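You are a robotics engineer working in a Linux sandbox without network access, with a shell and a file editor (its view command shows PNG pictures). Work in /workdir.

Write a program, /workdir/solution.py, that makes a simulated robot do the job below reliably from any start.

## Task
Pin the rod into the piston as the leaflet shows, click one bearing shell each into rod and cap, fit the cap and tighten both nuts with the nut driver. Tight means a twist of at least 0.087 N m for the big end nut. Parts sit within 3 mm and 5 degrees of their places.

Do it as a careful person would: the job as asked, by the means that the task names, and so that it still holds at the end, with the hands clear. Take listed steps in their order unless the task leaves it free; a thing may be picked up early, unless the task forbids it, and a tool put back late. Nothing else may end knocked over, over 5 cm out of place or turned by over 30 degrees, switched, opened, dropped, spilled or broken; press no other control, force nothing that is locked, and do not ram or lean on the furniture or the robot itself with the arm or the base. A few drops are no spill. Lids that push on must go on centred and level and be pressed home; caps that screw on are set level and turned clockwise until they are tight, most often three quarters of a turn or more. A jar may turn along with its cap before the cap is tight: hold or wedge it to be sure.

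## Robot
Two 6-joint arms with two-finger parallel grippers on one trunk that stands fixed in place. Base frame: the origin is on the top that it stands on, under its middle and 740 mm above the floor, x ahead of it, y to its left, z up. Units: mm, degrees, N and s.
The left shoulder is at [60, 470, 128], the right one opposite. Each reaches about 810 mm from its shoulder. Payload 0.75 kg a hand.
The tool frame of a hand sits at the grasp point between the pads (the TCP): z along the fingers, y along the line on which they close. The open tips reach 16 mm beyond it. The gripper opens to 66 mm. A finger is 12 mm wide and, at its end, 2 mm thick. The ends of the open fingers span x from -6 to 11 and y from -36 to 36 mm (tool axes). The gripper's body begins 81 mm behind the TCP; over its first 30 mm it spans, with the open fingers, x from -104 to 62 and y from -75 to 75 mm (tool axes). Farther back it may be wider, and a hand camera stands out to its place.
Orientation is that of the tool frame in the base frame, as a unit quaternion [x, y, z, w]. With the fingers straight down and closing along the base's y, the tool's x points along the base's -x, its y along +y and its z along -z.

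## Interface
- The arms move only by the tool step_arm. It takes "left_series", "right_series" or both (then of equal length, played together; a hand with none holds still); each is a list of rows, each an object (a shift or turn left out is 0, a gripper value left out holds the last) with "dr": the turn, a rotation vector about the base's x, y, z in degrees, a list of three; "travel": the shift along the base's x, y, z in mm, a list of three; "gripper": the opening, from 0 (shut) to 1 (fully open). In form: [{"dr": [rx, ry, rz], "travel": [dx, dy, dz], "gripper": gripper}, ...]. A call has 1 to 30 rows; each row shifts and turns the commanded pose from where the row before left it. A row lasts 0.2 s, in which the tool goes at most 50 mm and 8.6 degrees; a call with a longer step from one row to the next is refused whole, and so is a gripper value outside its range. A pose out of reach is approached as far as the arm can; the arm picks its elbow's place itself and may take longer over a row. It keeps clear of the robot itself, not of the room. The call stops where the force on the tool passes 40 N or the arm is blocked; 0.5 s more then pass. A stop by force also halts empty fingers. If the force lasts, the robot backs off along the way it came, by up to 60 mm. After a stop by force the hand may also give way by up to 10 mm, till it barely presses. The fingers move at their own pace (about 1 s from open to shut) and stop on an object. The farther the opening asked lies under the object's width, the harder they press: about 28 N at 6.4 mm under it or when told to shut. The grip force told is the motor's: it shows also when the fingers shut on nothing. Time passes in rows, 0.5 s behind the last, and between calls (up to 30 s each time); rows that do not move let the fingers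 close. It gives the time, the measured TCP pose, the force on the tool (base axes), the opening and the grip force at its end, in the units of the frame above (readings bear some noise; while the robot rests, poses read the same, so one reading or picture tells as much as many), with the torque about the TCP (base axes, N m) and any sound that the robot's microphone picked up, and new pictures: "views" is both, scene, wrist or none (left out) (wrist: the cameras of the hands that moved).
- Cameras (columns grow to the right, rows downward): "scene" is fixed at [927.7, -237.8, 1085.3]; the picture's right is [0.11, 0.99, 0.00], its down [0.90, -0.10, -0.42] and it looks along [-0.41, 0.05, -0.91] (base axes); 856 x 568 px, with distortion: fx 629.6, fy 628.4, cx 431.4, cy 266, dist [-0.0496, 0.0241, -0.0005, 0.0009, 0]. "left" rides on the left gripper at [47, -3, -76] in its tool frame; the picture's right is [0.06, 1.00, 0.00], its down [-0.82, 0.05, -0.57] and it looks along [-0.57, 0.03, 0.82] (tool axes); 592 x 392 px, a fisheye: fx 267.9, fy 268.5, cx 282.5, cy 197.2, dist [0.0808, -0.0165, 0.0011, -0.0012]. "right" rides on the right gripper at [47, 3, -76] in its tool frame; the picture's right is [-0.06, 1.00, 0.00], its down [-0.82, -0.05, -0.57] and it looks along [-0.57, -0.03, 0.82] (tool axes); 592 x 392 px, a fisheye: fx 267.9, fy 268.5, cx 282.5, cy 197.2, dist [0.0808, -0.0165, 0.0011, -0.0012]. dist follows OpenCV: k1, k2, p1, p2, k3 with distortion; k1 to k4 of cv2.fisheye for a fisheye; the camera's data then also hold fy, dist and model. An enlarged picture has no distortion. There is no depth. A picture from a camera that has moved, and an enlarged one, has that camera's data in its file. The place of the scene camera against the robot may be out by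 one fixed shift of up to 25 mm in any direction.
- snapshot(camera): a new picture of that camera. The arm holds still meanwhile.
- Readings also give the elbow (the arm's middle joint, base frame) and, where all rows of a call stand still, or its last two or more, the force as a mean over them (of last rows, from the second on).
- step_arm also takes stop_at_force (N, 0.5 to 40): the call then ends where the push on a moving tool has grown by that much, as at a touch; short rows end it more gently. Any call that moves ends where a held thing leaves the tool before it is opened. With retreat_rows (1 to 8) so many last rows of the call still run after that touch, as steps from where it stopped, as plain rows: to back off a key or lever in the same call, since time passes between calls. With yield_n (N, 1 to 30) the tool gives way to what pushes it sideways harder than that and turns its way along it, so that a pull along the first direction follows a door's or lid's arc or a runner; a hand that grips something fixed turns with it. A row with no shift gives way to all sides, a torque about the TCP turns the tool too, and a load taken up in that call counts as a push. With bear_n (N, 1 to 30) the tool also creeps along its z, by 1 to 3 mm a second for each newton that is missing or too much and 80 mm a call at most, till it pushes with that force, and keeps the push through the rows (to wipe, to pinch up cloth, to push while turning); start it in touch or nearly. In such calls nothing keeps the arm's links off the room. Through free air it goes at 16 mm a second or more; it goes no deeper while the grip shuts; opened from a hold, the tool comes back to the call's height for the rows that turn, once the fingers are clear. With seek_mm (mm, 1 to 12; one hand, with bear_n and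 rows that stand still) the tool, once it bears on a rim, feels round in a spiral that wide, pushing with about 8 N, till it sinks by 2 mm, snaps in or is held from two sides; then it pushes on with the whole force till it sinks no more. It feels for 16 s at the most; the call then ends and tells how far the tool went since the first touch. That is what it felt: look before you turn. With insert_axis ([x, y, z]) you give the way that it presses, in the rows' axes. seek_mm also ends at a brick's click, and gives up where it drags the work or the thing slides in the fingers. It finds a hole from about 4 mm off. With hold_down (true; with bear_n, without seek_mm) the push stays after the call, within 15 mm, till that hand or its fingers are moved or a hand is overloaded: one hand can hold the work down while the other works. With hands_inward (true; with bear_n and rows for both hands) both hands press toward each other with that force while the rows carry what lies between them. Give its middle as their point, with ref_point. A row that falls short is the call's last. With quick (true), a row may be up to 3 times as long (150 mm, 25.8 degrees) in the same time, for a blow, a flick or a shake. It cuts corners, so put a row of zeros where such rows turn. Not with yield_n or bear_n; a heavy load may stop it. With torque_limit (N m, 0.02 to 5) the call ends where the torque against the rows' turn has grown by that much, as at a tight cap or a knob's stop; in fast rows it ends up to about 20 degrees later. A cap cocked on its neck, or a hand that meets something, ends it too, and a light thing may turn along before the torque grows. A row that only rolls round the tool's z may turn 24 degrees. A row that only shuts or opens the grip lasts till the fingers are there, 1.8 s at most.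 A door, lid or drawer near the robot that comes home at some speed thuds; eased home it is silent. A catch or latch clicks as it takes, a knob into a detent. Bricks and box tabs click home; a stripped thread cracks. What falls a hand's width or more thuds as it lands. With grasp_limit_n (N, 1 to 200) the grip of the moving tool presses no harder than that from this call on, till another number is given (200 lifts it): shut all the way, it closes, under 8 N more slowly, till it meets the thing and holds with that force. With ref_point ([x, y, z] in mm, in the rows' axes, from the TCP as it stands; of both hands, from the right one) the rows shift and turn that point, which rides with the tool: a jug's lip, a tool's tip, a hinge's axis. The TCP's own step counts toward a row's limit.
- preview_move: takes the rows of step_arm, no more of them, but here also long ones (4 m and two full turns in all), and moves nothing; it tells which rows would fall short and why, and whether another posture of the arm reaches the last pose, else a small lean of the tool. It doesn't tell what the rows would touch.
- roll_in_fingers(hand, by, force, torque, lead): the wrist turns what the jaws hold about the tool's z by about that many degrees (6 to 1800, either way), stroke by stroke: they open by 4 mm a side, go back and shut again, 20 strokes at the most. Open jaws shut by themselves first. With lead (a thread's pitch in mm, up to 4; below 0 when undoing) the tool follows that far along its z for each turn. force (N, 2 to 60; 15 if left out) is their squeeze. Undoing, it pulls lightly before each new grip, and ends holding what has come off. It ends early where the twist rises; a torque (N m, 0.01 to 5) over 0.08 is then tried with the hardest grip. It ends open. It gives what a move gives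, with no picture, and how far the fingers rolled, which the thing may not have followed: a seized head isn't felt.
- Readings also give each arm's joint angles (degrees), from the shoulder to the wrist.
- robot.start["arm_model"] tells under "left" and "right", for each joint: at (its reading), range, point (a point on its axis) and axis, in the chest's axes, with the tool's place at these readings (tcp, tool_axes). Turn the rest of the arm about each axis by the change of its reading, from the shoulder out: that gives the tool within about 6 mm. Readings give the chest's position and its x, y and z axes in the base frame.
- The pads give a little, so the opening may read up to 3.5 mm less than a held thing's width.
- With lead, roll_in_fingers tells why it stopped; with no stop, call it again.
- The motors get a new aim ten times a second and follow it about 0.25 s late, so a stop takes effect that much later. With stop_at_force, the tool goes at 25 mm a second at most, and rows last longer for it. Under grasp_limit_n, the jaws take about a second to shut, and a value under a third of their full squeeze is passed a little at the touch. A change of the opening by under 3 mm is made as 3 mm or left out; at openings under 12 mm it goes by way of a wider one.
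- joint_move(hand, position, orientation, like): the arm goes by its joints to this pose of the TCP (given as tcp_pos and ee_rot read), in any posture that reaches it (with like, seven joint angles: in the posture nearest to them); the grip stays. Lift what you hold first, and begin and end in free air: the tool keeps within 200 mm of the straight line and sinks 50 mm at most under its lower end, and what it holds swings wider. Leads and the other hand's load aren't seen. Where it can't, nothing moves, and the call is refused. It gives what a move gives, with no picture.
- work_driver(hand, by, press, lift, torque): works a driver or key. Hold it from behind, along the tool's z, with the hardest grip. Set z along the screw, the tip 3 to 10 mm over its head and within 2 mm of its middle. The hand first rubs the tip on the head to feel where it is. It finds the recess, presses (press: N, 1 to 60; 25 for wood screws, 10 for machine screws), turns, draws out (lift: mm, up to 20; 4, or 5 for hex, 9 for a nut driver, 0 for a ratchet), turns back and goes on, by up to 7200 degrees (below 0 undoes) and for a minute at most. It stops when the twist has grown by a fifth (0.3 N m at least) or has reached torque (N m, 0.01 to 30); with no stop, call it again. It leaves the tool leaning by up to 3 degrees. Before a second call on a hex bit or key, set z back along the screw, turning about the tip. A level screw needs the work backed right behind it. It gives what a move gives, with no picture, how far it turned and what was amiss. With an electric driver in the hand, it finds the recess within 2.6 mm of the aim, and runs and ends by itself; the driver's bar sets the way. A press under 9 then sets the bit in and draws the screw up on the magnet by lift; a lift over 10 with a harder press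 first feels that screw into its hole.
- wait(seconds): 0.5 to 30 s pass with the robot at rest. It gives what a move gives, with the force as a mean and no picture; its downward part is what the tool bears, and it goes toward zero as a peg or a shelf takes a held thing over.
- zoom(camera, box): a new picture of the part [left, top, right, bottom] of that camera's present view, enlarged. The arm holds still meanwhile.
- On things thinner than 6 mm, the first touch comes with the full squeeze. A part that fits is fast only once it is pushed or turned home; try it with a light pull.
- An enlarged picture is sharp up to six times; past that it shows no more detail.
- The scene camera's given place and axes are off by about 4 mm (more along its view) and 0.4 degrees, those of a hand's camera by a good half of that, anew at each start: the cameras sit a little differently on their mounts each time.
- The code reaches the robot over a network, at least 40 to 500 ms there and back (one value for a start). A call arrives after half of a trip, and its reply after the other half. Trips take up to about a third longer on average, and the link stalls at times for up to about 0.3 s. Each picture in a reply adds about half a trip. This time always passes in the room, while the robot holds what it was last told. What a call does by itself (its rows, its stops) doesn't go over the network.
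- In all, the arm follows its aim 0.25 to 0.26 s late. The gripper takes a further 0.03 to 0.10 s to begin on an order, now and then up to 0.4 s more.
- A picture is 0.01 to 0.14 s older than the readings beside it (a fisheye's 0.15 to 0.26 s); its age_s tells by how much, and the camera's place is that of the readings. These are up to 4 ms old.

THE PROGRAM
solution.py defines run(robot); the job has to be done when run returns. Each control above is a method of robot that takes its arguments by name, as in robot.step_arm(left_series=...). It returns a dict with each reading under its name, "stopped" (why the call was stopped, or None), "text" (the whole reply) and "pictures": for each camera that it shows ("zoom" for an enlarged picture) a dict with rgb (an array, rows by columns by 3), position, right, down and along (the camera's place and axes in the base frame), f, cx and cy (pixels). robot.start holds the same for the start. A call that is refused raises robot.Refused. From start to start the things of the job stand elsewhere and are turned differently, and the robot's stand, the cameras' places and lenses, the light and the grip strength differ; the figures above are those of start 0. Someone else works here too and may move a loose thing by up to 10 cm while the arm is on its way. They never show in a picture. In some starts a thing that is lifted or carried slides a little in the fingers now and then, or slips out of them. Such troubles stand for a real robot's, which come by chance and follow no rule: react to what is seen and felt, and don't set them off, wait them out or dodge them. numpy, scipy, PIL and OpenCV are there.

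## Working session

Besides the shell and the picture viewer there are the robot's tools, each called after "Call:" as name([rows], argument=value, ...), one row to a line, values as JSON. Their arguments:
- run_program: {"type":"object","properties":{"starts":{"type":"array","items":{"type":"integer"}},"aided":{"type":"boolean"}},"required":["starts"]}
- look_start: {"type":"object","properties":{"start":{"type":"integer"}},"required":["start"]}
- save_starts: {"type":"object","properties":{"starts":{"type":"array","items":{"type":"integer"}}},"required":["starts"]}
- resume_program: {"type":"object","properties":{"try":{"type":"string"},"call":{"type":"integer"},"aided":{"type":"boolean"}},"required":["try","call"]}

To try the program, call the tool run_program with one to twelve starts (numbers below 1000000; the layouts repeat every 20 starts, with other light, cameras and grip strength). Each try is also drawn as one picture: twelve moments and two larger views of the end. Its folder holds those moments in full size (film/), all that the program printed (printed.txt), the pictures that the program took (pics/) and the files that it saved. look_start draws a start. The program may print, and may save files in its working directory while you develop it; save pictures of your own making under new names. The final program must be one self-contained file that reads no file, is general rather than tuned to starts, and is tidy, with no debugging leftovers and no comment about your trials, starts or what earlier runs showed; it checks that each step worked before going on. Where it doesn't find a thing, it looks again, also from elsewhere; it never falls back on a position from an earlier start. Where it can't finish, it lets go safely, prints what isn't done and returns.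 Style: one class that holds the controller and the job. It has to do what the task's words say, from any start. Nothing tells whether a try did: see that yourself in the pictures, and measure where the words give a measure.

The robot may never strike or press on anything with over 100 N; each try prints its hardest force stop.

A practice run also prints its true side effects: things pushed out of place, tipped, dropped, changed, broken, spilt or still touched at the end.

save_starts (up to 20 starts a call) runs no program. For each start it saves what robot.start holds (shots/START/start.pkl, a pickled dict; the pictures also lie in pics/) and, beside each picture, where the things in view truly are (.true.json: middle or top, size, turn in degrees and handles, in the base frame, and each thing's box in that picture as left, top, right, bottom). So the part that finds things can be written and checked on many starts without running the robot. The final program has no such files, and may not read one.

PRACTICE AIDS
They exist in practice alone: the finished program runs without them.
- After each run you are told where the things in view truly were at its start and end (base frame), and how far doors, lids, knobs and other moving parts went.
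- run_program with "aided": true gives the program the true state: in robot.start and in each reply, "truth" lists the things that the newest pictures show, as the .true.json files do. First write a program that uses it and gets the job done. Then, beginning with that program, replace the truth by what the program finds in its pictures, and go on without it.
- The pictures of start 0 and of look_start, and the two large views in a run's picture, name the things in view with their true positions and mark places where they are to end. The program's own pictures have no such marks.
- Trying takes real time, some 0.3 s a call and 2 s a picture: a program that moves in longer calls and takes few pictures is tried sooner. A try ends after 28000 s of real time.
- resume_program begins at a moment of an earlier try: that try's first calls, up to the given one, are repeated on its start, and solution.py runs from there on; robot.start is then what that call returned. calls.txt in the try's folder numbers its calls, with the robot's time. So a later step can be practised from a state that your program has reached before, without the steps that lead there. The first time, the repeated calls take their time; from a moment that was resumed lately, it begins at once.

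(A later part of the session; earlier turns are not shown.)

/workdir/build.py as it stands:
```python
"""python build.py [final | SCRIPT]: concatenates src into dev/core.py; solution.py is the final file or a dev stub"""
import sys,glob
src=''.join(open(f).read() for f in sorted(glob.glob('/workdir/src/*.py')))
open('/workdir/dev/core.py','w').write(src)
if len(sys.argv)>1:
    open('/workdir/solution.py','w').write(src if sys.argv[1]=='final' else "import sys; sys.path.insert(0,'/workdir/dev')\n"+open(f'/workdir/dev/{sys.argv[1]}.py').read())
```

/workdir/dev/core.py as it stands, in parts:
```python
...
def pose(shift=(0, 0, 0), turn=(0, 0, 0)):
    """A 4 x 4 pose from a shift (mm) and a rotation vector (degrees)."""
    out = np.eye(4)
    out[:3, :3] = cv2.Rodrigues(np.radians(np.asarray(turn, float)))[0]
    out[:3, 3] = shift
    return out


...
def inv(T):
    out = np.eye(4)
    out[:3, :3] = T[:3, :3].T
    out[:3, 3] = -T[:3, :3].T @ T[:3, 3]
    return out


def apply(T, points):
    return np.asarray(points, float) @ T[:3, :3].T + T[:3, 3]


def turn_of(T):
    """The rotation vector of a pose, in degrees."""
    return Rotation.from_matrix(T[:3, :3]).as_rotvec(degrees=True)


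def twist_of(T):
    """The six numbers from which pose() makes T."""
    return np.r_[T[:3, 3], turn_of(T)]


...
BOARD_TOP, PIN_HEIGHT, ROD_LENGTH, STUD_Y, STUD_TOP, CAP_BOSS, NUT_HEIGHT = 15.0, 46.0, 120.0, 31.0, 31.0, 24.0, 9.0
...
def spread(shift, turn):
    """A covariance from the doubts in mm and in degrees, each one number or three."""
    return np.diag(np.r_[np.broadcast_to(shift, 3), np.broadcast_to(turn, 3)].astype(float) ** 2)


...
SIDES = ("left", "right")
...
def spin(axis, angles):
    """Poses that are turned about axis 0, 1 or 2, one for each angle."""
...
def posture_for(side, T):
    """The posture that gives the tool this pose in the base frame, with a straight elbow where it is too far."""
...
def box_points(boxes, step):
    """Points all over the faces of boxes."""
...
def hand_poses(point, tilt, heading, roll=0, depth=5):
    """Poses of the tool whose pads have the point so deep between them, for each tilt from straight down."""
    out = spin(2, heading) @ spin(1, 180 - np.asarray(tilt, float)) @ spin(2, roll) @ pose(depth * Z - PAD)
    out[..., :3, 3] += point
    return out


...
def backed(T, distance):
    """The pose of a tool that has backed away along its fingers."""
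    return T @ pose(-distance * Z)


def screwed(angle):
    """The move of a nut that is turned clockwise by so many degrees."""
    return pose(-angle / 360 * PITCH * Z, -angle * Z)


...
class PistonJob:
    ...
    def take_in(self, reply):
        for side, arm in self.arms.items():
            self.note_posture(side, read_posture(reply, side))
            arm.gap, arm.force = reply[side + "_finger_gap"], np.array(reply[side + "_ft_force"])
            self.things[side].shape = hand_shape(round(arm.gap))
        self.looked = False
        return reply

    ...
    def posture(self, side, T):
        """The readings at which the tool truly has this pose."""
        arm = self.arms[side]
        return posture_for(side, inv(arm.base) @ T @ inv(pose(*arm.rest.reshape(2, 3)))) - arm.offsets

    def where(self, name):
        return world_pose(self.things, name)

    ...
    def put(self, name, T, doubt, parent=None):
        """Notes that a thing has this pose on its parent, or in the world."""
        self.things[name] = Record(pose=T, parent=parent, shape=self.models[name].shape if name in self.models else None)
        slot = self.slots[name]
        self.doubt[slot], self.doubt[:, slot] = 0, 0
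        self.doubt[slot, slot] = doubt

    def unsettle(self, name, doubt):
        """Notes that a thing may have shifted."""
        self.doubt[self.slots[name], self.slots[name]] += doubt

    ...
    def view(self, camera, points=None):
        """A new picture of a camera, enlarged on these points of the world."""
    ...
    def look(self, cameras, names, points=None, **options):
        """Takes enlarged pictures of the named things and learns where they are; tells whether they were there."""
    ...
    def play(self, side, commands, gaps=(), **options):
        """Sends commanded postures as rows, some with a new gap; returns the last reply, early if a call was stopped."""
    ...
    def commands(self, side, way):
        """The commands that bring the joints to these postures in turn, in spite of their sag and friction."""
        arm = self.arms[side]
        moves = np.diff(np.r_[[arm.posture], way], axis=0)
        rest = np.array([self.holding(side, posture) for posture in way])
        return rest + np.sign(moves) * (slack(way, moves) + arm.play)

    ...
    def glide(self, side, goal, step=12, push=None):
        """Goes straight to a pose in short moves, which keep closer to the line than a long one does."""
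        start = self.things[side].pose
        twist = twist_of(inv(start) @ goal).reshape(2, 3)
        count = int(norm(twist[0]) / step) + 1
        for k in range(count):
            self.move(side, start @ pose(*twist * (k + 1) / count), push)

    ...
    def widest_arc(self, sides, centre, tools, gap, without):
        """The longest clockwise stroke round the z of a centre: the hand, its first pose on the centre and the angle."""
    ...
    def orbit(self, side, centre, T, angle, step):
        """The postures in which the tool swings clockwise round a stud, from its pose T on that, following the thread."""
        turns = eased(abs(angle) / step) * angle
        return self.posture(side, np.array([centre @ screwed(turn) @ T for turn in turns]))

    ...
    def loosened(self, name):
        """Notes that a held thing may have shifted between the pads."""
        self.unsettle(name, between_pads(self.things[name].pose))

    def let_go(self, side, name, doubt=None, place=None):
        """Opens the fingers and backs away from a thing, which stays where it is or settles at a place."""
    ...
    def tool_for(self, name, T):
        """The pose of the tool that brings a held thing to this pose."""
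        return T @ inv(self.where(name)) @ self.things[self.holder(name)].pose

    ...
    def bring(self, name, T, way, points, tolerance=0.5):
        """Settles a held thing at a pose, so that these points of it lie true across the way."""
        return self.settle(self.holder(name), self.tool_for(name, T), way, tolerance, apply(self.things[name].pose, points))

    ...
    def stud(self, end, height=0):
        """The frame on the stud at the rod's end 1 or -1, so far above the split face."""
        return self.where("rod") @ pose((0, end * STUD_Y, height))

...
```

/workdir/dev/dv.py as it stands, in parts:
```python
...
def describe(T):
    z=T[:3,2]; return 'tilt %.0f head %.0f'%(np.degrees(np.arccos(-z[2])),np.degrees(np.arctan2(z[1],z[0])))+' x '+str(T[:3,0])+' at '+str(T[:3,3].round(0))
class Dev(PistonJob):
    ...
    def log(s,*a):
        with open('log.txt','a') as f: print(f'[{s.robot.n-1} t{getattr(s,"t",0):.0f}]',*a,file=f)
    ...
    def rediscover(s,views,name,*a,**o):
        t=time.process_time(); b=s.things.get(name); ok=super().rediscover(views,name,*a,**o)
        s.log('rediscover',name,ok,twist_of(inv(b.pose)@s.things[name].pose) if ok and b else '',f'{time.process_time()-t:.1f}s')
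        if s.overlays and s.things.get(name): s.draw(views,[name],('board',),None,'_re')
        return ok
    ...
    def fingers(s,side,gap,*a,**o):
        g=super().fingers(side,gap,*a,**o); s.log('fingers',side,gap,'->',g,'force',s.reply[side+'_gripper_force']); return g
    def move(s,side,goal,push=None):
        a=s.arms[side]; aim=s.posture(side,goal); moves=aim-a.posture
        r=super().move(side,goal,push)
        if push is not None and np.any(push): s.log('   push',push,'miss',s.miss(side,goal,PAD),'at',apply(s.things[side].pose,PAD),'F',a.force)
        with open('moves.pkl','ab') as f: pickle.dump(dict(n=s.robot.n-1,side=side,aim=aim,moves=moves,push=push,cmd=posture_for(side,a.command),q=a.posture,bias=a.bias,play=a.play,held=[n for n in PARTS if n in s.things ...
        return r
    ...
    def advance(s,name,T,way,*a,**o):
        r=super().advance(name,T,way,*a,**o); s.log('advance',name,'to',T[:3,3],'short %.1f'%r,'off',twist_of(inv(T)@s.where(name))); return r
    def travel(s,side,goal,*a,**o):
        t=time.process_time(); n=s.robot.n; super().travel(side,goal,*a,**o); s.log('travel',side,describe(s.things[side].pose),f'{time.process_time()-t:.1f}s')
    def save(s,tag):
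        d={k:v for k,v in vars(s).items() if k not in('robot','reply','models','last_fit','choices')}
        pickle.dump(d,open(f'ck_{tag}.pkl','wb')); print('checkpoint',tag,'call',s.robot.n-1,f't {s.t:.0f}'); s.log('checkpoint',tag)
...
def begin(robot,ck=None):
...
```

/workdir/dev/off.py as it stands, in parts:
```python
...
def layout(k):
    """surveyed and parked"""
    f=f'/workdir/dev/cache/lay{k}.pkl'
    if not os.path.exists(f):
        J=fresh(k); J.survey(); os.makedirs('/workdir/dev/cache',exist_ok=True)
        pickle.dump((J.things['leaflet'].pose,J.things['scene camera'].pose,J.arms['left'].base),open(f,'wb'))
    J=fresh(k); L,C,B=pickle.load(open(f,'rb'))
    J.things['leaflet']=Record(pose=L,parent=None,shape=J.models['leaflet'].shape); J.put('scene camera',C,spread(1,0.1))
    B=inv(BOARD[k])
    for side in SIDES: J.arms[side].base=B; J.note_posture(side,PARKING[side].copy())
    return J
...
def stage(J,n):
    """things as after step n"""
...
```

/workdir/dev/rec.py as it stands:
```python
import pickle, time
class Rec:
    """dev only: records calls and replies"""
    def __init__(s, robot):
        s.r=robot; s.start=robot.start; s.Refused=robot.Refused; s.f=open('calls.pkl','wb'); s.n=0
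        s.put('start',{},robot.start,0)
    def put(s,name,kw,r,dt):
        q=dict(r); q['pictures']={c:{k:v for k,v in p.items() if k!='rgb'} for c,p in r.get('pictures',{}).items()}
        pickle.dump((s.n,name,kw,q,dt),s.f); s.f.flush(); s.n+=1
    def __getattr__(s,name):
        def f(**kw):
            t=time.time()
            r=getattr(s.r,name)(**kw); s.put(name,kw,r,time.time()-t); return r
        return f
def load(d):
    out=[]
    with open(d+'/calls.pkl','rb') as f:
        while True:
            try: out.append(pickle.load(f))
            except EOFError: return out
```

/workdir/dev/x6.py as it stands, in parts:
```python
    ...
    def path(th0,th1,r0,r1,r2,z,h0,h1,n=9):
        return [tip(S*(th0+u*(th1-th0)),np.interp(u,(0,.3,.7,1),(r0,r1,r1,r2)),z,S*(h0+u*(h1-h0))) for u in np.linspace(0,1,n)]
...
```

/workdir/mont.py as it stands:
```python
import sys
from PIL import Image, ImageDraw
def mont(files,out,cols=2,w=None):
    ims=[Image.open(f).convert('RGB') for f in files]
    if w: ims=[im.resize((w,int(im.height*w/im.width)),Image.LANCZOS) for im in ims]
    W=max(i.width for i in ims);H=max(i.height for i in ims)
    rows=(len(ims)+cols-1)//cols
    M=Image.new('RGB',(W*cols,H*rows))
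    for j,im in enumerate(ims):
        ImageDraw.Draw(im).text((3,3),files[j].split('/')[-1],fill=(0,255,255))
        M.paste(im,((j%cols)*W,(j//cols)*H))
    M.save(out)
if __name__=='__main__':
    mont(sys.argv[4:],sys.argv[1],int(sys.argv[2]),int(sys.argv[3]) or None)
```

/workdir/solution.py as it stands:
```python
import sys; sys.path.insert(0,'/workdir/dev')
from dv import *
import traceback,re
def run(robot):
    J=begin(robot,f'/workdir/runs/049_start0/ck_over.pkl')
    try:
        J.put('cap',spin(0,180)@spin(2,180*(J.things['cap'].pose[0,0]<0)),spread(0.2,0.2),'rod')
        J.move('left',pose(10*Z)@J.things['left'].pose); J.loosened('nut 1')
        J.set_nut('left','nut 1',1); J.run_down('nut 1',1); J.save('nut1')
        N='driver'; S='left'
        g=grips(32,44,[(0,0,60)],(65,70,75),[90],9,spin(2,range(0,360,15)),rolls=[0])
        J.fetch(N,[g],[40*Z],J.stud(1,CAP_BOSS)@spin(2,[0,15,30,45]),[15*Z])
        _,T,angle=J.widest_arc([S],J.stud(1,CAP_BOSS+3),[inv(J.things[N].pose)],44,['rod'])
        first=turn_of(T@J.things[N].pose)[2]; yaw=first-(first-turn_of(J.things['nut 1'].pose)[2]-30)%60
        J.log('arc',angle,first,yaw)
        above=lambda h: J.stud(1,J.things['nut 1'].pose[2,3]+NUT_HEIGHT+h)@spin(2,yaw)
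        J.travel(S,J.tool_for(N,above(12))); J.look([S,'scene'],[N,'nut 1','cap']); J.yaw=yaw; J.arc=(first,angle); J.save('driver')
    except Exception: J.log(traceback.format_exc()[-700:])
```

View /workdir/pics/m.png

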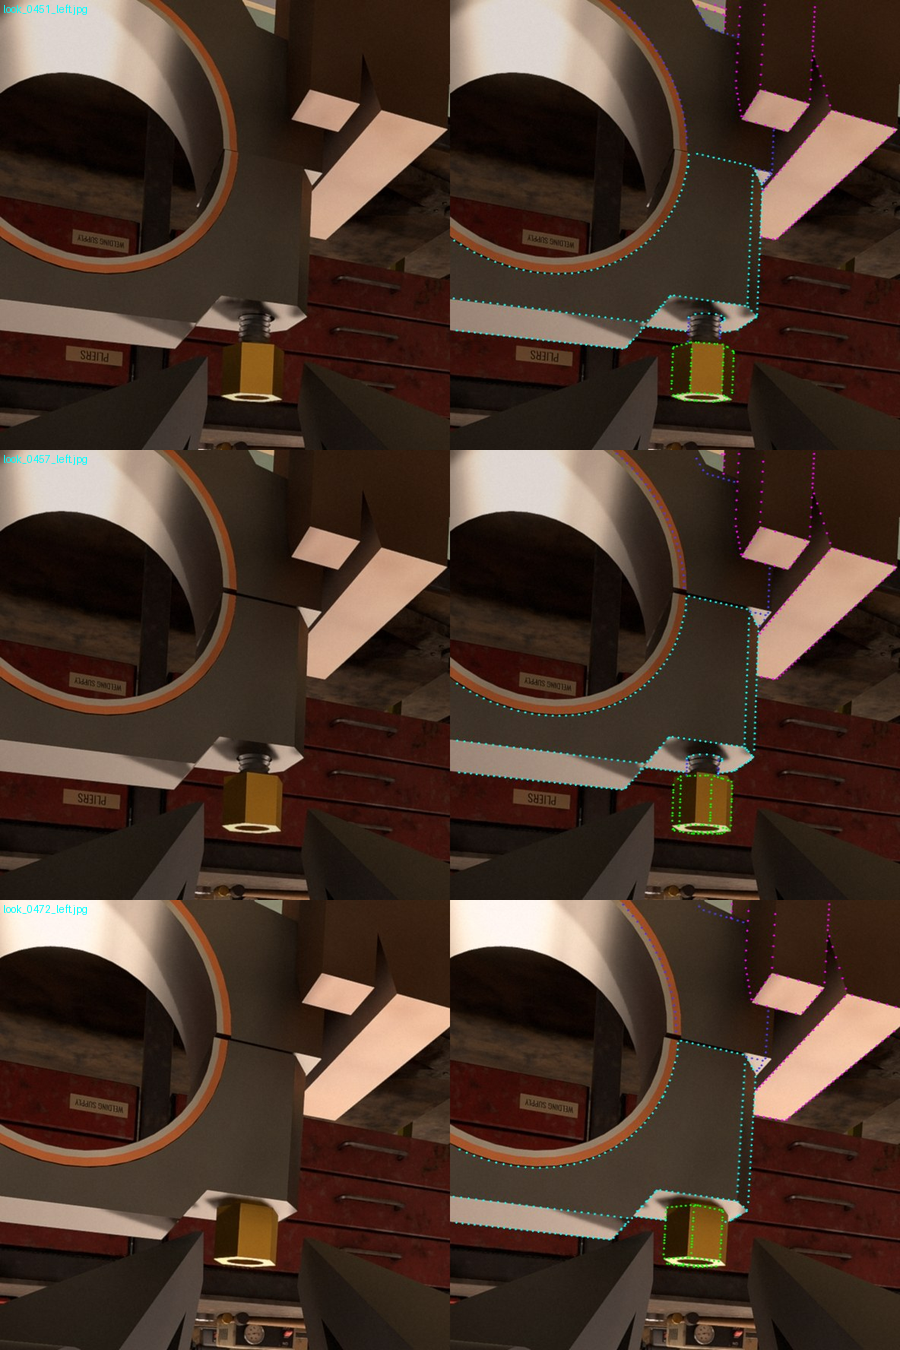

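```bash
cd /workdir; sed -n 150,270p src/a_geometry.py; cat src/d_arm.py
```

```text
                     for key, value in vars(shape).items()})


# ---------------------------------------------------------------- pictures

def camera_pose(picture):
    T = frame(picture["position"], picture["right"], picture["down"], picture["along"])
    u, _, v = np.linalg.svd(T[:3, :3])
    T[:3, :3] = u @ v
    return T


def project(picture, points):
    """Pixels of points given in the camera's axes."""
    points = np.asarray(points, float).reshape(-1, 3)
    depth = np.maximum(points[:, 2:], 1e-3)
    flat = points[:, :2] / depth
    k = picture.get("dist")
    if picture.get("model") == "fisheye":
        r = np.maximum(np.linalg.norm(flat, axis=1, keepdims=True), 1e-9)
        a = np.arctan(r)
        flat = flat / r * a * (1 + k[0] * a ** 2 + k[1] * a ** 4 + k[2] * a ** 6 + k[3] * a ** 8)
    elif k is not None:
        r2 = np.minimum((flat ** 2).sum(1, keepdims=True), 2.0)
        x, y = flat[:, :1], flat[:, 1:]
        flat = (flat * (1 + k[0] * r2 + k[1] * r2 ** 2 + k[4] * r2 ** 3)
                + np.c_[2 * k[2] * x * y + k[3] * (r2 + 2 * x * x), k[2] * (r2 + 2 * y * y) + 2 * k[3] * x * y])
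    return flat * [picture["f"], picture.get("fy", picture["f"])] + [picture["cx"], picture["cy"]]


def rays(picture, pixels):
    """Unit directions, in the camera's axes, of pixels."""
    pixels = np.asarray(pixels, float).reshape(-1, 1, 2)
    K = np.array([[picture["f"], 0, picture["cx"]], [0, picture.get("fy", picture["f"]), picture["cy"]], [0, 0, 1]])
    k = np.asarray(picture.get("dist", np.zeros(5)), float)
    undo = cv2.fisheye.undistortPoints if picture.get("model") == "fisheye" else cv2.undistortPoints
    flat = undo(pixels, K, k).reshape(-1, 2)
    return unit(np.c_[flat, np.ones(len(flat))])


def hidden(points, solids, slack=0.6):
    """Which points lie behind one of the solids, all given in the camera's axes."""
    distance = np.linalg.norm(points, axis=1)
    way = (points / distance[:, None]).astype(np.float32)
    out = np.zeros(len(points), bool)
    for triangles, facing in solids:
        offset = (triangles[:, 0] * facing).sum(1)
        front = (offset < -1e-6) & (triangles[:, :, 2].max(1) > 0)
        if not front.any():
            continue
        corners, facing, offset = triangles[front], facing[front], offset[front]
        centre = corners.reshape(-1, 3).mean(0)
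        radius = np.linalg.norm(corners - centre, axis=2).max()
        near = np.nonzero(np.linalg.norm(np.cross(way, centre), axis=1) < radius)[0]
        walls = np.cross(corners, np.roll(corners, -1, 1))
        volume = (walls[:, 0] * corners[:, 2]).sum(1)
        walls = (walls * np.sign(volume)[:, None, None]).astype(np.float32)
        w = way[near]
        i, j = np.nonzero((w @ walls[:, 0].T > 0) & (w @ walls[:, 1].T > 0) & (w @ walls[:, 2].T > 0))
        reach = offset[j] / np.minimum((w[i] * facing[j]).sum(1), -1e-9)
        crossings = -np.sign(volume[j]) * (reach < distance[near[i]] - slack)
        out[near] |= np.bincount(i, crossings, len(near)) > 0.5
    return out


def visible_edges(picture, camera, bodies, spacing=4.0):
    """For each (shape, pose), the numbers of its edge points that the picture should show."""
    height, width = picture["rgb"].shape[:2]
    back = inv(camera)
    local = [back @ T for _, T in bodies]
    solids = [(apply(L, s.triangles), s.facing @ L[:3, :3].T) for (s, _), L in zip(bodies, local)]
    out = []
    for (shape, _), L in zip(bodies, local):
        sight = unit(shape.points - inv(L)[:3, 3])
        a, b = (sight * shape.left).sum(1), (sight * shape.right).sum(1)
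        index = np.nonzero((a * b < 0) | shape.sharp & (np.minimum(a, b) < 0))[0]
        points = apply(L, shape.points[index])
        pixels = project(picture, points)
        keep = ((points[:, 2] > 8) & (unit(points)[:, 2] > 0.47) & (pixels > 4).all(1)
                & (pixels < [width - 5, height - 5]).all(1)
                & (np.abs((sight[index] * shape.tangents[index]).sum(1)) < 0.97))
        index, points, pixels = index[keep], points[keep], pixels[keep]
        keep = ~hidden(points, solids)
        index, pixels = index[keep], pixels[keep]
        out.append(index[np.unique((pixels // spacing) @ [1, 4096], return_index=True)[1]])
    return out


def edge_pixels(picture, L, shape, index):
    """Pixels and picture normals of a shape's edge points, at pose L in the camera's axes."""
    pixels = project(picture, apply(L, shape.points[index]))
    along = unit(project(picture, apply(L, shape.points[index] + 0.05 * shape.tangents[index])) - pixels)
    return pixels, np.c_[-along[:, 1], along[:, 0]]


def edge_image(picture):
    """The picture as the edge search reads it: dark tones lifted, lightly smoothed."""
    if "tones" not in picture:
        picture["tones"] = cv2.GaussianBlur(16 * np.sqrt(picture["rgb"].astype(np.float32) + 6), (0, 0), 0.7)
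    return picture["tones"]


def edge_candidates(picture, pixels, normals, reach, count=4):
    """The strongest edges across each point: their offsets along the normal, and strengths."""
    offsets = np.arange(-reach - 2, reach + 3, dtype=np.float32)
    along = np.c_[normals[:, 1], -normals[:, 0]]
    profile = 0
    for side in (-2.0, -1.0, 0.0, 1.0, 2.0):
        at = ((pixels + side * along)[:, None] + offsets[None, :, None] * normals[:, None]).astype(np.float32)
        profile = profile + cv2.remap(edge_image(picture), at[..., 0], at[..., 1], cv2.INTER_LINEAR,
                                      borderMode=cv2.BORDER_REPLICATE) / 5
    slope = np.sqrt(((profile[:, 2:] - profile[:, :-2]) ** 2).mean(2)) / 2
    before, at, after = slope[:, :-2], slope[:, 1:-1], slope[:, 2:]
    peaks = np.where((at >= before) & (at > after), at, 0)
    best = np.argsort(-peaks, 1)[:, :count]
    shift = (before - after) / np.minimum(2 * (before - 2 * at + after), -1e-6)
    return (np.take_along_axis(shift.clip(-0.5, 0.5), best, 1) + best - reach,
            np.take_along_axis(peaks, best, 1))


# ---------------------------------------------------------------- the arms
# A posture is six joint angles in degrees, told as for the right arm. Functions of postures take any number of them.

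SIDES = ("left", "right")
OTHER = {"left": "right", "right": "left"}
SHOULDERS = {"left": np.array([60.0, 470, 128]), "right": np.array([60.0, -470, 128])}
ELBOW, FOREARM, HAND_LENGTH = np.array([60.0, 0, 300]), 300.0, 199.7
JOINT_RANGE = np.array([(-150, 150), (-95, 64), (33, 165), (-168, 168), (12, 112), (-168, 168)], float)
JOINT_SIGNS = {"left": np.array([-1, 1, 1, -1, 1, -1]), "right": np.ones(6)}
LEVERS = np.array([9, 9, 7, 3, 4, 2.0])
COMPLIANCE = np.array([0.55, 0.2, 0.18, 0.73, 0.39, 2.6])
ARM_BOXES = [np.array([(-20, 20, -20, 20, 60, 280), (-25, 90, -35, 35, 270, 335)], float),
             np.array([(-25, 25, -25, 25, 0, 170), (-32, 32, -32, 32, 170, 320)], float)]
ROOM_BOXES = np.array([(-70, 70, -70, 70, 0, 900), (-300, 480, -1100, -640, 0, 320)], float)
FOOT_BOXES = np.array([(-100, 100, -100, 100, -128, -90), (-55, 55, -55, 55, -90, 45)], float)


def spin(axis, angles):
    """Poses that are turned about axis 0, 1 or 2, one for each angle."""
    c, s = np.cos(np.radians(angles)), np.sin(np.radians(angles))
    i, j = (axis + 1) % 3, (axis + 2) % 3
    out = np.zeros(np.shape(c) + (4, 4)) + np.eye(4)
    out[..., i, i], out[..., i, j], out[..., j, i], out[..., j, j] = c, -s, s, c
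    return out


def links(side, posture):
    """The poses of upper arm, forearm and tool in the base frame."""
    q = np.asarray(posture, float).T
    upper = pose(SHOULDERS[side]) @ spin(2, q[0]) @ spin(1, q[1])
    fore = upper @ pose(ELBOW) @ spin(1, q[2])
    return upper, fore, fore @ pose(FOREARM * Z) @ spin(2, q[3]) @ spin(1, q[4]) @ spin(2, q[5]) @ pose(HAND_LENGTH * Z)


def tool_pose(side, posture):
    return links(side, posture)[2]


def jacobian(side, posture):
    """The tool's twist, in its own axes, for a degree of each joint."""
    back = inv(tool_pose(side, posture))
    return np.array([twist_of(back @ T) * 100 for T in tool_pose(side, posture + 0.01 * np.eye(6))]).T


def posture_for(side, T):
    """The posture that gives the tool this pose in the base frame, with a straight elbow where it is too far."""
    x, y, z = (T[..., :3, 3] - HAND_LENGTH * T[..., :3, 2] - SHOULDERS[side]).T
    upper, offset = norm(ELBOW), np.degrees(np.arctan2(ELBOW[0], ELBOW[2]))
    bend = np.arccos(np.clip((x * x + y * y + z * z - upper ** 2 - FOREARM ** 2) / (2 * upper * FOREARM), -1, 1))
    lean = np.arctan2(np.hypot(x, y), z) - np.arctan2(FOREARM * np.sin(bend), upper + FOREARM * np.cos(bend))
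    heading, lean, bend = np.degrees([np.arctan2(y, x), lean, bend])
    W = spin(1, -lean - bend) @ spin(2, -heading) @ T
    wrist = np.degrees([np.arctan2(W[..., 1, 2], W[..., 0, 2]), np.arccos(W[..., 2, 2].clip(-1, 1)),
                        np.arctan2(W[..., 2, 1], -W[..., 2, 0])])
    return np.array([heading, lean - offset, bend + offset, *wrist]).T


def joint_room(posture):
    """How many degrees the nearest joint is from the end of its range."""
    return np.minimum(posture - JOINT_RANGE[:, 0], JOINT_RANGE[:, 1] - posture).min(-1)


def sag(posture):
    """How far the joints hang beyond their command under the arm's weight."""
    upper, fore, tool = (T[..., :3, :3] for T in links("right", posture))
    hand, across = tool @ [-0.1, 0, 1], upper[..., 1]
    axes = Z, across, across, fore[..., 2], unit(np.cross(fore[..., 2], tool[..., 2])), tool[..., 2]
    loads = (hand, upper @ [0.21, 0, 0.83] + 0.56 * fore[..., 2] + 0.13 * hand, 0.44 * fore[..., 2] + 0.09 * hand,
             0.43 * hand, 0.23 * hand, 1.7 * hand)
    return np.stack([np.cross(load, axis)[..., 2] for axis, load in zip(axes, loads)], -1)


def slack(posture, moves):
    """How far the command has to lead each joint to get it through its friction, on moves of this size."""
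    full = [0.15, 0.28, 0.48, 0.19, 0.23, 0.18] + np.abs(sag(posture)) * [0, 0.5, 0, 0.2, 0, 0]
    return full - [-0.02, 0.12, 0.16, 0.16, 0.15, 0.1] * np.exp(-np.abs(moves) / [0.15, 0.2, 0.3, 0.3, 0.3, 0.3])


def give(side, posture, force, point=PAD):
    """How far the joints give under a force, told in the tool's axes, on a point of the tool."""
    return COMPLIANCE * (jacobian(side, posture).T @ np.r_[force * 0.0573, np.cross(point, force) / 1000])


def read_pose(reply, side):
    return pose(reply[side + "_tcp_pos"], Rotation.from_quat(reply[side + "_ee_rot"]).as_rotvec(degrees=True))


def read_posture(reply, side):
    """The joint readings, made finer by the reading of the tool's pose."""
    q = np.delete(np.array(reply[side + "_joint angles"], float), 2) * JOINT_SIGNS[side]
    weights = 1 / np.array([0.1, 0.1, 0.1, 0.04, 0.04, 0.04])
    miss = twist_of(inv(tool_pose(side, q)) @ read_pose(reply, side))
    return q + np.linalg.lstsq(np.r_[jacobian(side, q) * weights[:, None], np.eye(6) / 0.04],
                               np.r_[miss * weights, np.zeros(6)], rcond=None)[0]


# ---------------------------------------------------------------- keeping clear

def box_points(boxes, step):
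    """Points all over the faces of boxes."""
    out = []
    for box in boxes:
        grid = np.stack(np.meshgrid(*[np.linspace(a, b, int((b - a) / step) + 2) for a, b in box.reshape(3, 2)]), -1)
        grid = grid.reshape(-1, 3)
        out.append(grid[np.isclose(np.repeat(grid, 2, 1), box).any(1)])
    return np.concatenate(out)


def bundled(points, pads, size=16):
    """A body of points, each with a padding, sorted into small bundles that can be passed over when far."""
    groups = [np.arange(len(points))]
    while max(map(len, groups)) > size:
        group = groups.pop(int(np.argmax([len(g) for g in groups])))
        groups += np.array_split(group[np.argsort(points[group, np.ptp(points[group], axis=0).argmax()])], 2)
    index = np.array([np.resize(g, size) for g in groups])
    points, pads = points[index].astype(np.float32), np.broadcast_to(pads, len(points))[index].astype(np.float32)
    centres = points.mean(1)
    return Record(points=points, pads=pads, centres=centres,
                  radii=(np.linalg.norm(points - centres[:, None], axis=2) + pads).max(1))


@functools.cache
def hand_body(gap):
    """The hand, padded the more the farther from the fingertips."""
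    heights = np.r_[16.1, 13:-10:-3, -12:-77:-6]
    sections = np.array(FINGER_SECTIONS)[::-1]
    sections = np.array([heights] + [np.interp(heights, sections[:, 0], sections[:, k]) for k in range(1, 5)]).T
    points = [box_points([np.array([x0, x1, gap / 2 + y0, gap / 2 + y1, z, z])], 4 if z > -12 else 9)
              for z, x0, x1, y0, y1 in sections]
    points = np.unique(np.concatenate(points), axis=0)
    points = np.r_[points, points * [1, -1, 1], box_points(PALM_BOXES, 16)]
    return bundled(points, 0.045 * (PAD[2] - points[:, 2]))


ARM_BODIES = [bundled(box_points(boxes, 22), 8.0) for boxes in ARM_BOXES]


def obstacles(placed):
    """(pose, boxes) pairs as the ways into each box's own frame and its half sizes."""
    boxes = [(T, box.reshape(3, 2)) for T, some in placed for box in np.asarray(some, float).reshape(-1, 6)]
    return Record(back=np.array([inv(T @ pose(box.mean(1))) for T, box in boxes], np.float32)[:, :3],
                  half=np.array([np.ptp(box, axis=1) / 2 for _, box in boxes], np.float32))


def box_distance(points, half):
    beyond = np.abs(points) - half
    outside = np.maximum(beyond, 0)
    inside = np.minimum(np.maximum(np.maximum(beyond[..., 0], beyond[..., 1]), beyond[..., 2]), 0)
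    return np.sqrt(np.einsum("...i,...i", outside, outside)) + inside


def clearance(poses, body, boxes, far):
    """How near a body comes to the boxes at each of its poses, up to the distance far."""
    local = boxes.back @ poses.reshape(-1, 1, 4, 4).astype(np.float32)
    out = np.full(len(local), float(far))
    middle = body.centres.mean(0)
    size = (np.linalg.norm(body.centres - middle, axis=1) + body.radii).max()
    n, b = np.nonzero(box_distance(local[..., :3] @ middle + local[..., 3], boxes.half) < size + far)
    R, shift, half = local[n, b, :, :3].transpose(0, 2, 1), local[n, b, None, :, 3], boxes.half[b, None]
    k, c = np.nonzero(box_distance(body.centres @ R + shift, half) < body.radii + far)
    np.minimum.at(out, n[k], (box_distance(body.points[c] @ R[k] + shift[k], half[k]) - body.pads[c]).min(1))
    return out


OWN_FOREARM = obstacles([(np.eye(4), (-25, 25, -25, 25, 0, 215))])


def arm_clearance(side, postures, base, boxes, far):
    """How near the links of an arm on this base come to the boxes, or its hand to them."""
    upper, fore, tool = links(side, np.atleast_2d(postures))
    return np.min([clearance(base @ upper, ARM_BODIES[0], boxes, far), clearance(base @ fore, ARM_BODIES[1], boxes, far),
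                   clearance(np.linalg.solve(fore, tool), hand_body(66), OWN_FOREARM, max(far - 20, 0)) + 20], 0)


def between(a, b, step):
    """Postures from a to b, without a, about step mm apart."""
    return np.linspace(a, b, int(norm((b - a) * LEVERS) / step) + 2)[1:]


def plan_path(start, goal, room, margin):
    """Postures between which the arm can go straight and keep the margin (less near ends that have less), or None."""
    ends = np.array([start, goal])
    have = room(ends) - 0.5
    dice = np.random.default_rng(0)

    def free_part(a, b):
        way = between(a, b, 14)
        away = np.linalg.norm((way[:, None] - ends) * LEVERS, axis=2)
        good = room(way) >= np.minimum(margin, (have + 0.15 * np.maximum(away - 25, 0)).min(1))
        return way if good.all() else way[:good.argmin()]

    def free(a, b):
        way = free_part(a, b)
        return len(way) and np.allclose(way[-1], b)

    def grow(tree, aim):
        near = min(tree, key=lambda path: norm((path[-1] - aim) * LEVERS))
        way = free_part(near[-1], aim)
        arrived = len(way) and np.allclose(way[-1], aim)
        if len(way) > 2 or arrived:
            tree.append(near + [way[-1 if arrived else -2]])
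        return arrived

    trees = [[start]], [[goal]]
    path = [start, goal] if free(start, goal) else None
    for count in range(400 * (path is None)):
        tree, other = trees[count % 2], trees[1 - count % 2]
        aim = start + (goal - start) * dice.random() + dice.normal(size=6) * (40 + count) / np.sqrt(LEVERS * 3)
        aim = (aim - [0, 15, 0, 0, 0, 0]).clip(*JOINT_RANGE.T)
        grow(tree, aim)
        if len(tree) > 1 and grow(other, tree[-1][-1]):
            path = trees[0][-1] + trees[1][-1][-2::-1]
            break
    for _ in range(30 * (path is not None and len(path) > 2)):
        i, j = np.sort(dice.choice(len(path) - 1, 2, replace=False))
        a, b = (path[k] + (path[k + 1] - path[k]) * share
                for k, share in zip((i, j), dice.uniform(-0.3, 1.3, 2).clip(0, 1)))
        if free(a, b):
            path = path[:i + 1] + [a, b] + path[j + 1:]
    return path
```

```bash
cd /workdir; ls runs/053_start0 | head -40; ls runs/053_start0/film; cat runs/053_start0/printed.txt; python mont.py pics/m.png 1 1184 runs/053_start0/look_0493_left.jpg runs/053_start0/look_0493_scene.jpg
```

```text
calls.pkl
calls.txt
ck_driver.pkl
ck_nut1.pkl
film
film.png
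log.txt
look_0434_left.jpg
look_0437_left.jpg
look_0437_scene.jpg
look_0441_left.jpg
look_0441_scene.jpg
look_0443_left.jpg
look_0448_left.jpg
look_0451_left.jpg
look_0457_left.jpg
look_0463_left.jpg
look_0469_left.jpg
look_0472_left.jpg
look_0476_left.jpg
look_0478_left.jpg
look_0489_left.jpg
look_0493_left.jpg
look_0493_scene.jpg
moves.pkl
pics
printed.txt
solution.py
00_682s.png
01_682s.png
02_721s.png
03_721s.png
04_763s.png
05_763s.png
06_805s.png
07_805s.png
08_848s.png
09_848s.png
10_848s.png
11_848s.png
checkpoint nut1 call 473 t 813
checkpoint driver call 493 t 846
```

View /workdir/pics/m.png

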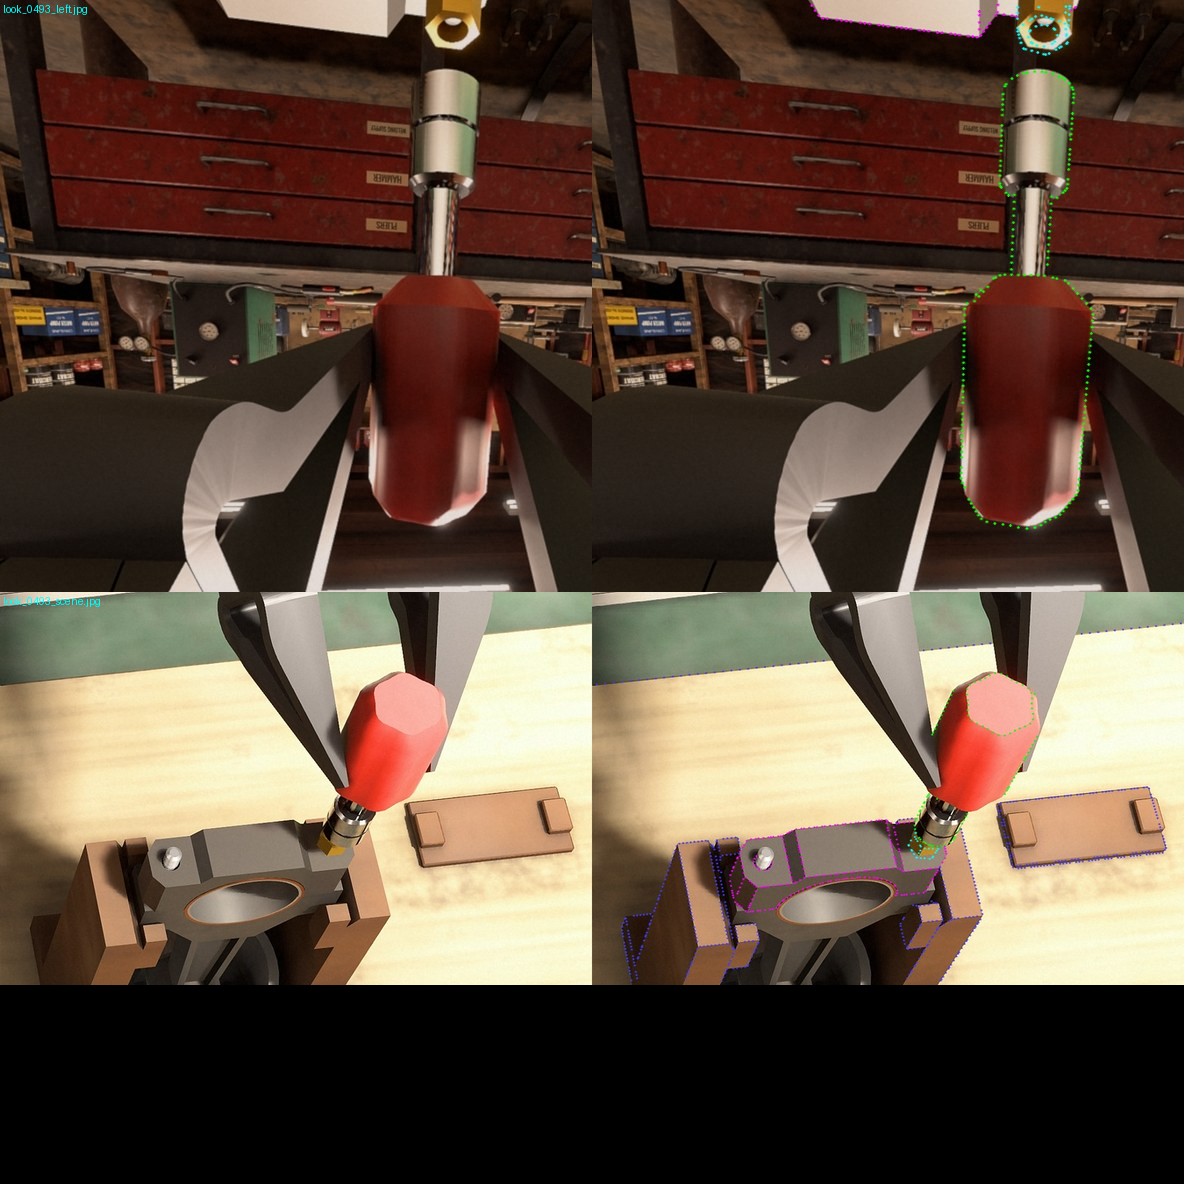

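```bash
cd /workdir; python build.py; cat > /tmp/e1.py <<'E'
import sys; sys.path.insert(0,'/workdir/dev')
from off import *
for k in (0,3,5,9,10,11,16):
    J=stage(layout(k),6)
    for end in (1,-1):
        J.put('driver',J.stud(end,CAP_BOSS+3),spread(1,1))
        out=[]
        for h in (55,85):
          for tilt in (55,65,75,85,95):
            best=(0,'')
            for roll in (0,180):
              for side in SIDES:
                try:
                    s,T,a=J.widest_arc([side],J.stud(end,CAP_BOSS+3),[hand_poses((0,0,h),tilt,0,roll,9)],44,['driver'])
                    if a>best[0]: best=(a,side[0]+('d' if roll==0 else 'u'))
                except Unfinished: pass
            out.append(f'{tilt}:{best[0]:.0f}{best[1]}')
          out.append('|')
        print(k,end,' '.join(out))
E
python /tmp/e1.py
```

```text
0 1 55:90ld 65:100ld 75:50lu 85:55ld 95:55lu | 55:80ld 65:95ld 75:45ld 85:50ld 95:55ld |
0 -1 55:50ld 65:75ld 75:35ld 85:45lu 95:45rd | 55:35ld 65:65ld 75:35lu 85:40ru 95:45rd |
3 1 55:90ld 65:100ld 75:45ld 85:55ld 95:55lu | 55:80ld 65:95ld 75:45ld 85:50lu 95:55ld |
3 -1 55:55rd 65:75rd 75:35ld 85:45lu 95:45rd | 55:35ld 65:65ld 75:35ru 85:40ru 95:45rd |
5 1 55:90ld 65:95rd 75:50lu 85:50ld 95:55ld | 55:80ld 65:95ld 75:45lu 85:50ld 95:55lu |
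5 -1 55:110rd 65:65ld 75:55ru 85:60rd 95:55rd | 55:100rd 65:115rd 75:50rd 85:60rd 95:60rd |
9 1 55:60ld 65:85ld 75:35ld 85:50ld 95:45ld | 55:45ld 65:75ld 75:35lu 85:40ld 95:45ld |
9 -1 55:80rd 65:95rd 75:45ru 85:50rd 95:50rd | 55:70rd 65:90rd 75:45ru 85:50ru 95:55ru |
10 1 55:75rd 65:90rd 75:40rd 85:55ru 95:35ld | 55:65rd 65:85rd 75:40ru 85:50ru 95:45rd |
10 -1 55:105rd 65:50rd 75:50rd 85:55rd 95:60rd | 55:95rd 65:105rd 75:50ru 85:60rd 95:55rd |
11 1 55:100rd 65:80ld 75:55ru 85:60rd 95:45ld | 55:90rd 65:105rd 75:50rd 85:55rd 95:60rd |
11 -1 55:120rd 65:60rd 75:65rd 85:70rd 95:65rd | 55:120rd 65:65ru 75:60rd 85:70rd 95:70ru |
16 1 55:120ld 65:75lu 75:75ld 85:80ld 95:80lu | 55:120ld 65:70ld 75:70ld 85:75ld 95:80ld |
16 -1 55:120rd 65:65rd 75:70ru 85:70rd 95:60rd | 55:120rd 65:120ld 75:65rd 85:70rd 95:70rd |
```

```bash
cd /workdir
cat > dev/x4.py <<'E'
from dv import *
import traceback,re
def run(robot):
    J=begin(robot,f'/workdir/runs/053_start0/ck_driver.pkl')
    N='driver'; S='left'; NUT='nut 1'; end=1
    box=box_points(np.array([(-20,20,-22,22,15,70)]),99)
    def pts(): return apply(J.stud(end),box)
    def rel(): return twist_of(inv(J.stud(end))@J.where(N))
    try:
        J.move(S,pose(4*Z)@J.things[S].pose); J.loosened(N)
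        J.unsettle('rod',spread((1.5,1.5,0.3),(0.5,0.5,0.5))); J.unsettle('cap',spread((0.2,0.2,0.6),(0.6,0.1,0.1)))
        J.look([S,'scene'],[N,'cap'],marks=('board','rod'))
        views=[J.view(c,pts()) for c in (S,'scene')]
        J.rediscover(views,NUT,[pose((0,31,24.5),y*Z) for y in (0,20,40)],lambda T:spread((0.2,0.2,0.6),(0.2,0.2,8)),'rod',0.5)
        J.log('nut',twist_of(J.things[NUT].pose),'rod',twist_of(J.where('rod')),'cap',twist_of(spin(0,180)@J.things['cap'].pose))
        now=rel()[5]; yaw=now+(turn_of(J.things[NUT].pose)[2]+30-now+30)%60-30
        J.log('yaw',now,yaw)
        def above(h,turn=0): return J.stud(end,J.things[NUT].pose[2,3]+NUT_HEIGHT+h)@spin(2,yaw+turn)
        def see():
            J.loosened(N); J.unsettle('rod',spread((0.5,0.6,0.03),(0.25,0.2,0.5)))
            J.look([S,'scene'],[N,'cap'],apply(J.stud(end),box_points(np.array([(-20,20,-22,22,15,125)]),99)),marks=('board','rod',NUT))
            o=twist_of(inv(above(0))@J.where(N)); J.log('driver offset',o); return o
        J.move(S,J.tool_for(N,above(6))); see()
        for attempt in range(4):
            J.bring(N,above(2.5),-Z,[(0,0,0)],0.45)
            J.advance(N,above(-4),-Z)
            o=see()
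            if o[2]<-2: break
            for turn in (8,-8,-16):
                J.advance(N,above(-3,turn),-Z,1)
            o=see()
            if o[2]<-2: break
            J.advance(N,above(6),Z); see()
        else: return
        J.advance(N,above(-9.5),-Z); o=see(); J.save('seated')
        J.let_go(S,N,spread(0.7,1.5))
        J.put(N,inv(J.where('rod'))@J.where(N),spread(0.7,1.5),'rod')
        def watch(tag,yawd=8):
            J.unsettle(N,spread((0.2,0.2,0.3),(1.5,1.5,yawd))); J.unsettle('rod',spread((0.5,0.6,0.03),(0.25,0.2,0.5)))
            J.look([S,'scene'],[N,'cap'],apply(J.stud(end),box_points(np.array([(-20,20,-22,22,15,125)]),99)),marks=('board','rod'))
            J.log(tag,'driver',rel(),'rod',J.where('rod')[:3,3])
        watch('free')
        _,T,angle=J.widest_arc([S],J.stud(end,CAP_BOSS+1),hand_poses((0,0,55),(55,60,65),0,0,9),44,[N])
        J.log('arc',angle,describe(T)); angle=min(angle,90)
        def centre(): return J.stud(end,rel()[2])
        def stroke(T,angle,force,step=17,quick=True,**o):
            way=J.orbit(S,centre(),T,angle,step)
            way=np.r_[way,way[-2::-1],[J.posture(S,centre()@T)]]
            out,back=np.split(J.commands(S,way),2)
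            r=J.play(S,[posture_for(S,J.arms[S].command),*out],{0:0},quick=quick,grasp_limit_n=force,**o)
            J.log('   stroke',angle,force,'gap',r[S+'_finger_gap'],'gf',r[S+'_gripper_force'],'M',r[S+'_moment'],'F',r[S+'_ft_force'],'t',r['t'])
            J.play(S,[posture_for(S,J.arms[S].command),*back],{0:44},quick=True,grasp_limit_n=200)
            P=J.things[N].pose; J.things[N].pose=pose((0,31,P[2,3]))@screwed(angle)@spin(2,turn_of(P)[2])
        Tb=spin(2,-angle)@T
        J.travel(S,backed(centre()@Tb,35),gap=44); watch('near'); J.glide(S,centre()@Tb); watch('at')
        for k in range(3):
            for _ in range(1 if k==0 else 4): stroke(Tb,-angle,8)
            watch('undone')
        J.play(S,J.commands(S,J.orbit(S,centre(),Tb,-angle,17)*1),quick=True)
        J.move(S,centre()@T); J.save('raised')
        for _ in range(7): stroke(T,angle,8)
        watch('down')
        for _ in range(7):
            stroke(T,angle,8); watch('one',15)
        J.save('tight')
    except Exception: J.log(traceback.format_exc()[-700:])
E
python build.py x4
```

```text
(no output)
```

Call:
resume_program(try="053_start0", call=493)

```text
start 0: the program ran to its end; ended at 1168 s after 101 calls; force stops 0; side effects: none; picture: runs/054_start0/film.png
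truly, at the start (base frame, mm): forged piston rod middle [485.0, -130.0, 100.0], turned 90.0 degrees; wrist pin middle [615.0, -120.0, 35.0], turned 90.0 degrees; big end cap middle [485.0, 190.0, 34.0], turned 90.0 degrees; bearing shell middle [615.0, -240.0, 35.0], turned 90.0 degrees; bearing shell middle [515.0, -240.0, 35.0], turned 90.0 degrees; big end nut middle [395.0, 108.0, 20.0], turned 117.0 degrees; big end nut middle [457.0, 264.0, 20.0], turned -54.0 degrees; mailer leaflet middle [233.0, -860.0, 173.0], turned 90.0 degrees; piston leaflet middle [243.0, -34.0, 133.0], turned 90.0 degrees; stubby nut driver middle [575.0, 310.0, 64.0], turned 90.0 degrees; piston parts board middle [535.0, 30.0, 81.0], turned 90.0 degrees; slipper piston middle [555.0, 30.0, 41.0], turned 90.0 degrees; cylinder head leaflet middle [27.0, -860.0, 173.0], turned 90.0 degrees
truly, at the end (base frame, mm): forged piston rod middle [556.0, 31.0, 113.0], turned 90.0 degrees; wrist pin middle [556.0, 30.0, 46.0], turned 90.0 degrees; big end cap middle [557.0, 31.0, 180.0], turned 90.0 degrees; bearing shell middle [557.0, 31.0, 177.0], turned 90.0 degrees; bearing shell middle [556.0, 31.0, 154.0], turned 90.0 degrees; big end nut middle [556.0, 63.0, 194.0], turned 120.0 degrees; slipper piston middle [556.0, 30.0, 41.0], turned -90.0 degrees; stubby nut driver middle [672.0, 52.0, 64.0], turned -17.0 degrees; piston parts board middle [535.0, 30.0, 81.0], turned 90.0 degrees; piston leaflet middle [243.0, -34.0, 133.0], turned 90.0 degrees
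checkpoint seated call 511 t 864
checkpoint raised call 550 t 1001
checkpoint tight call 594 t 1166
```

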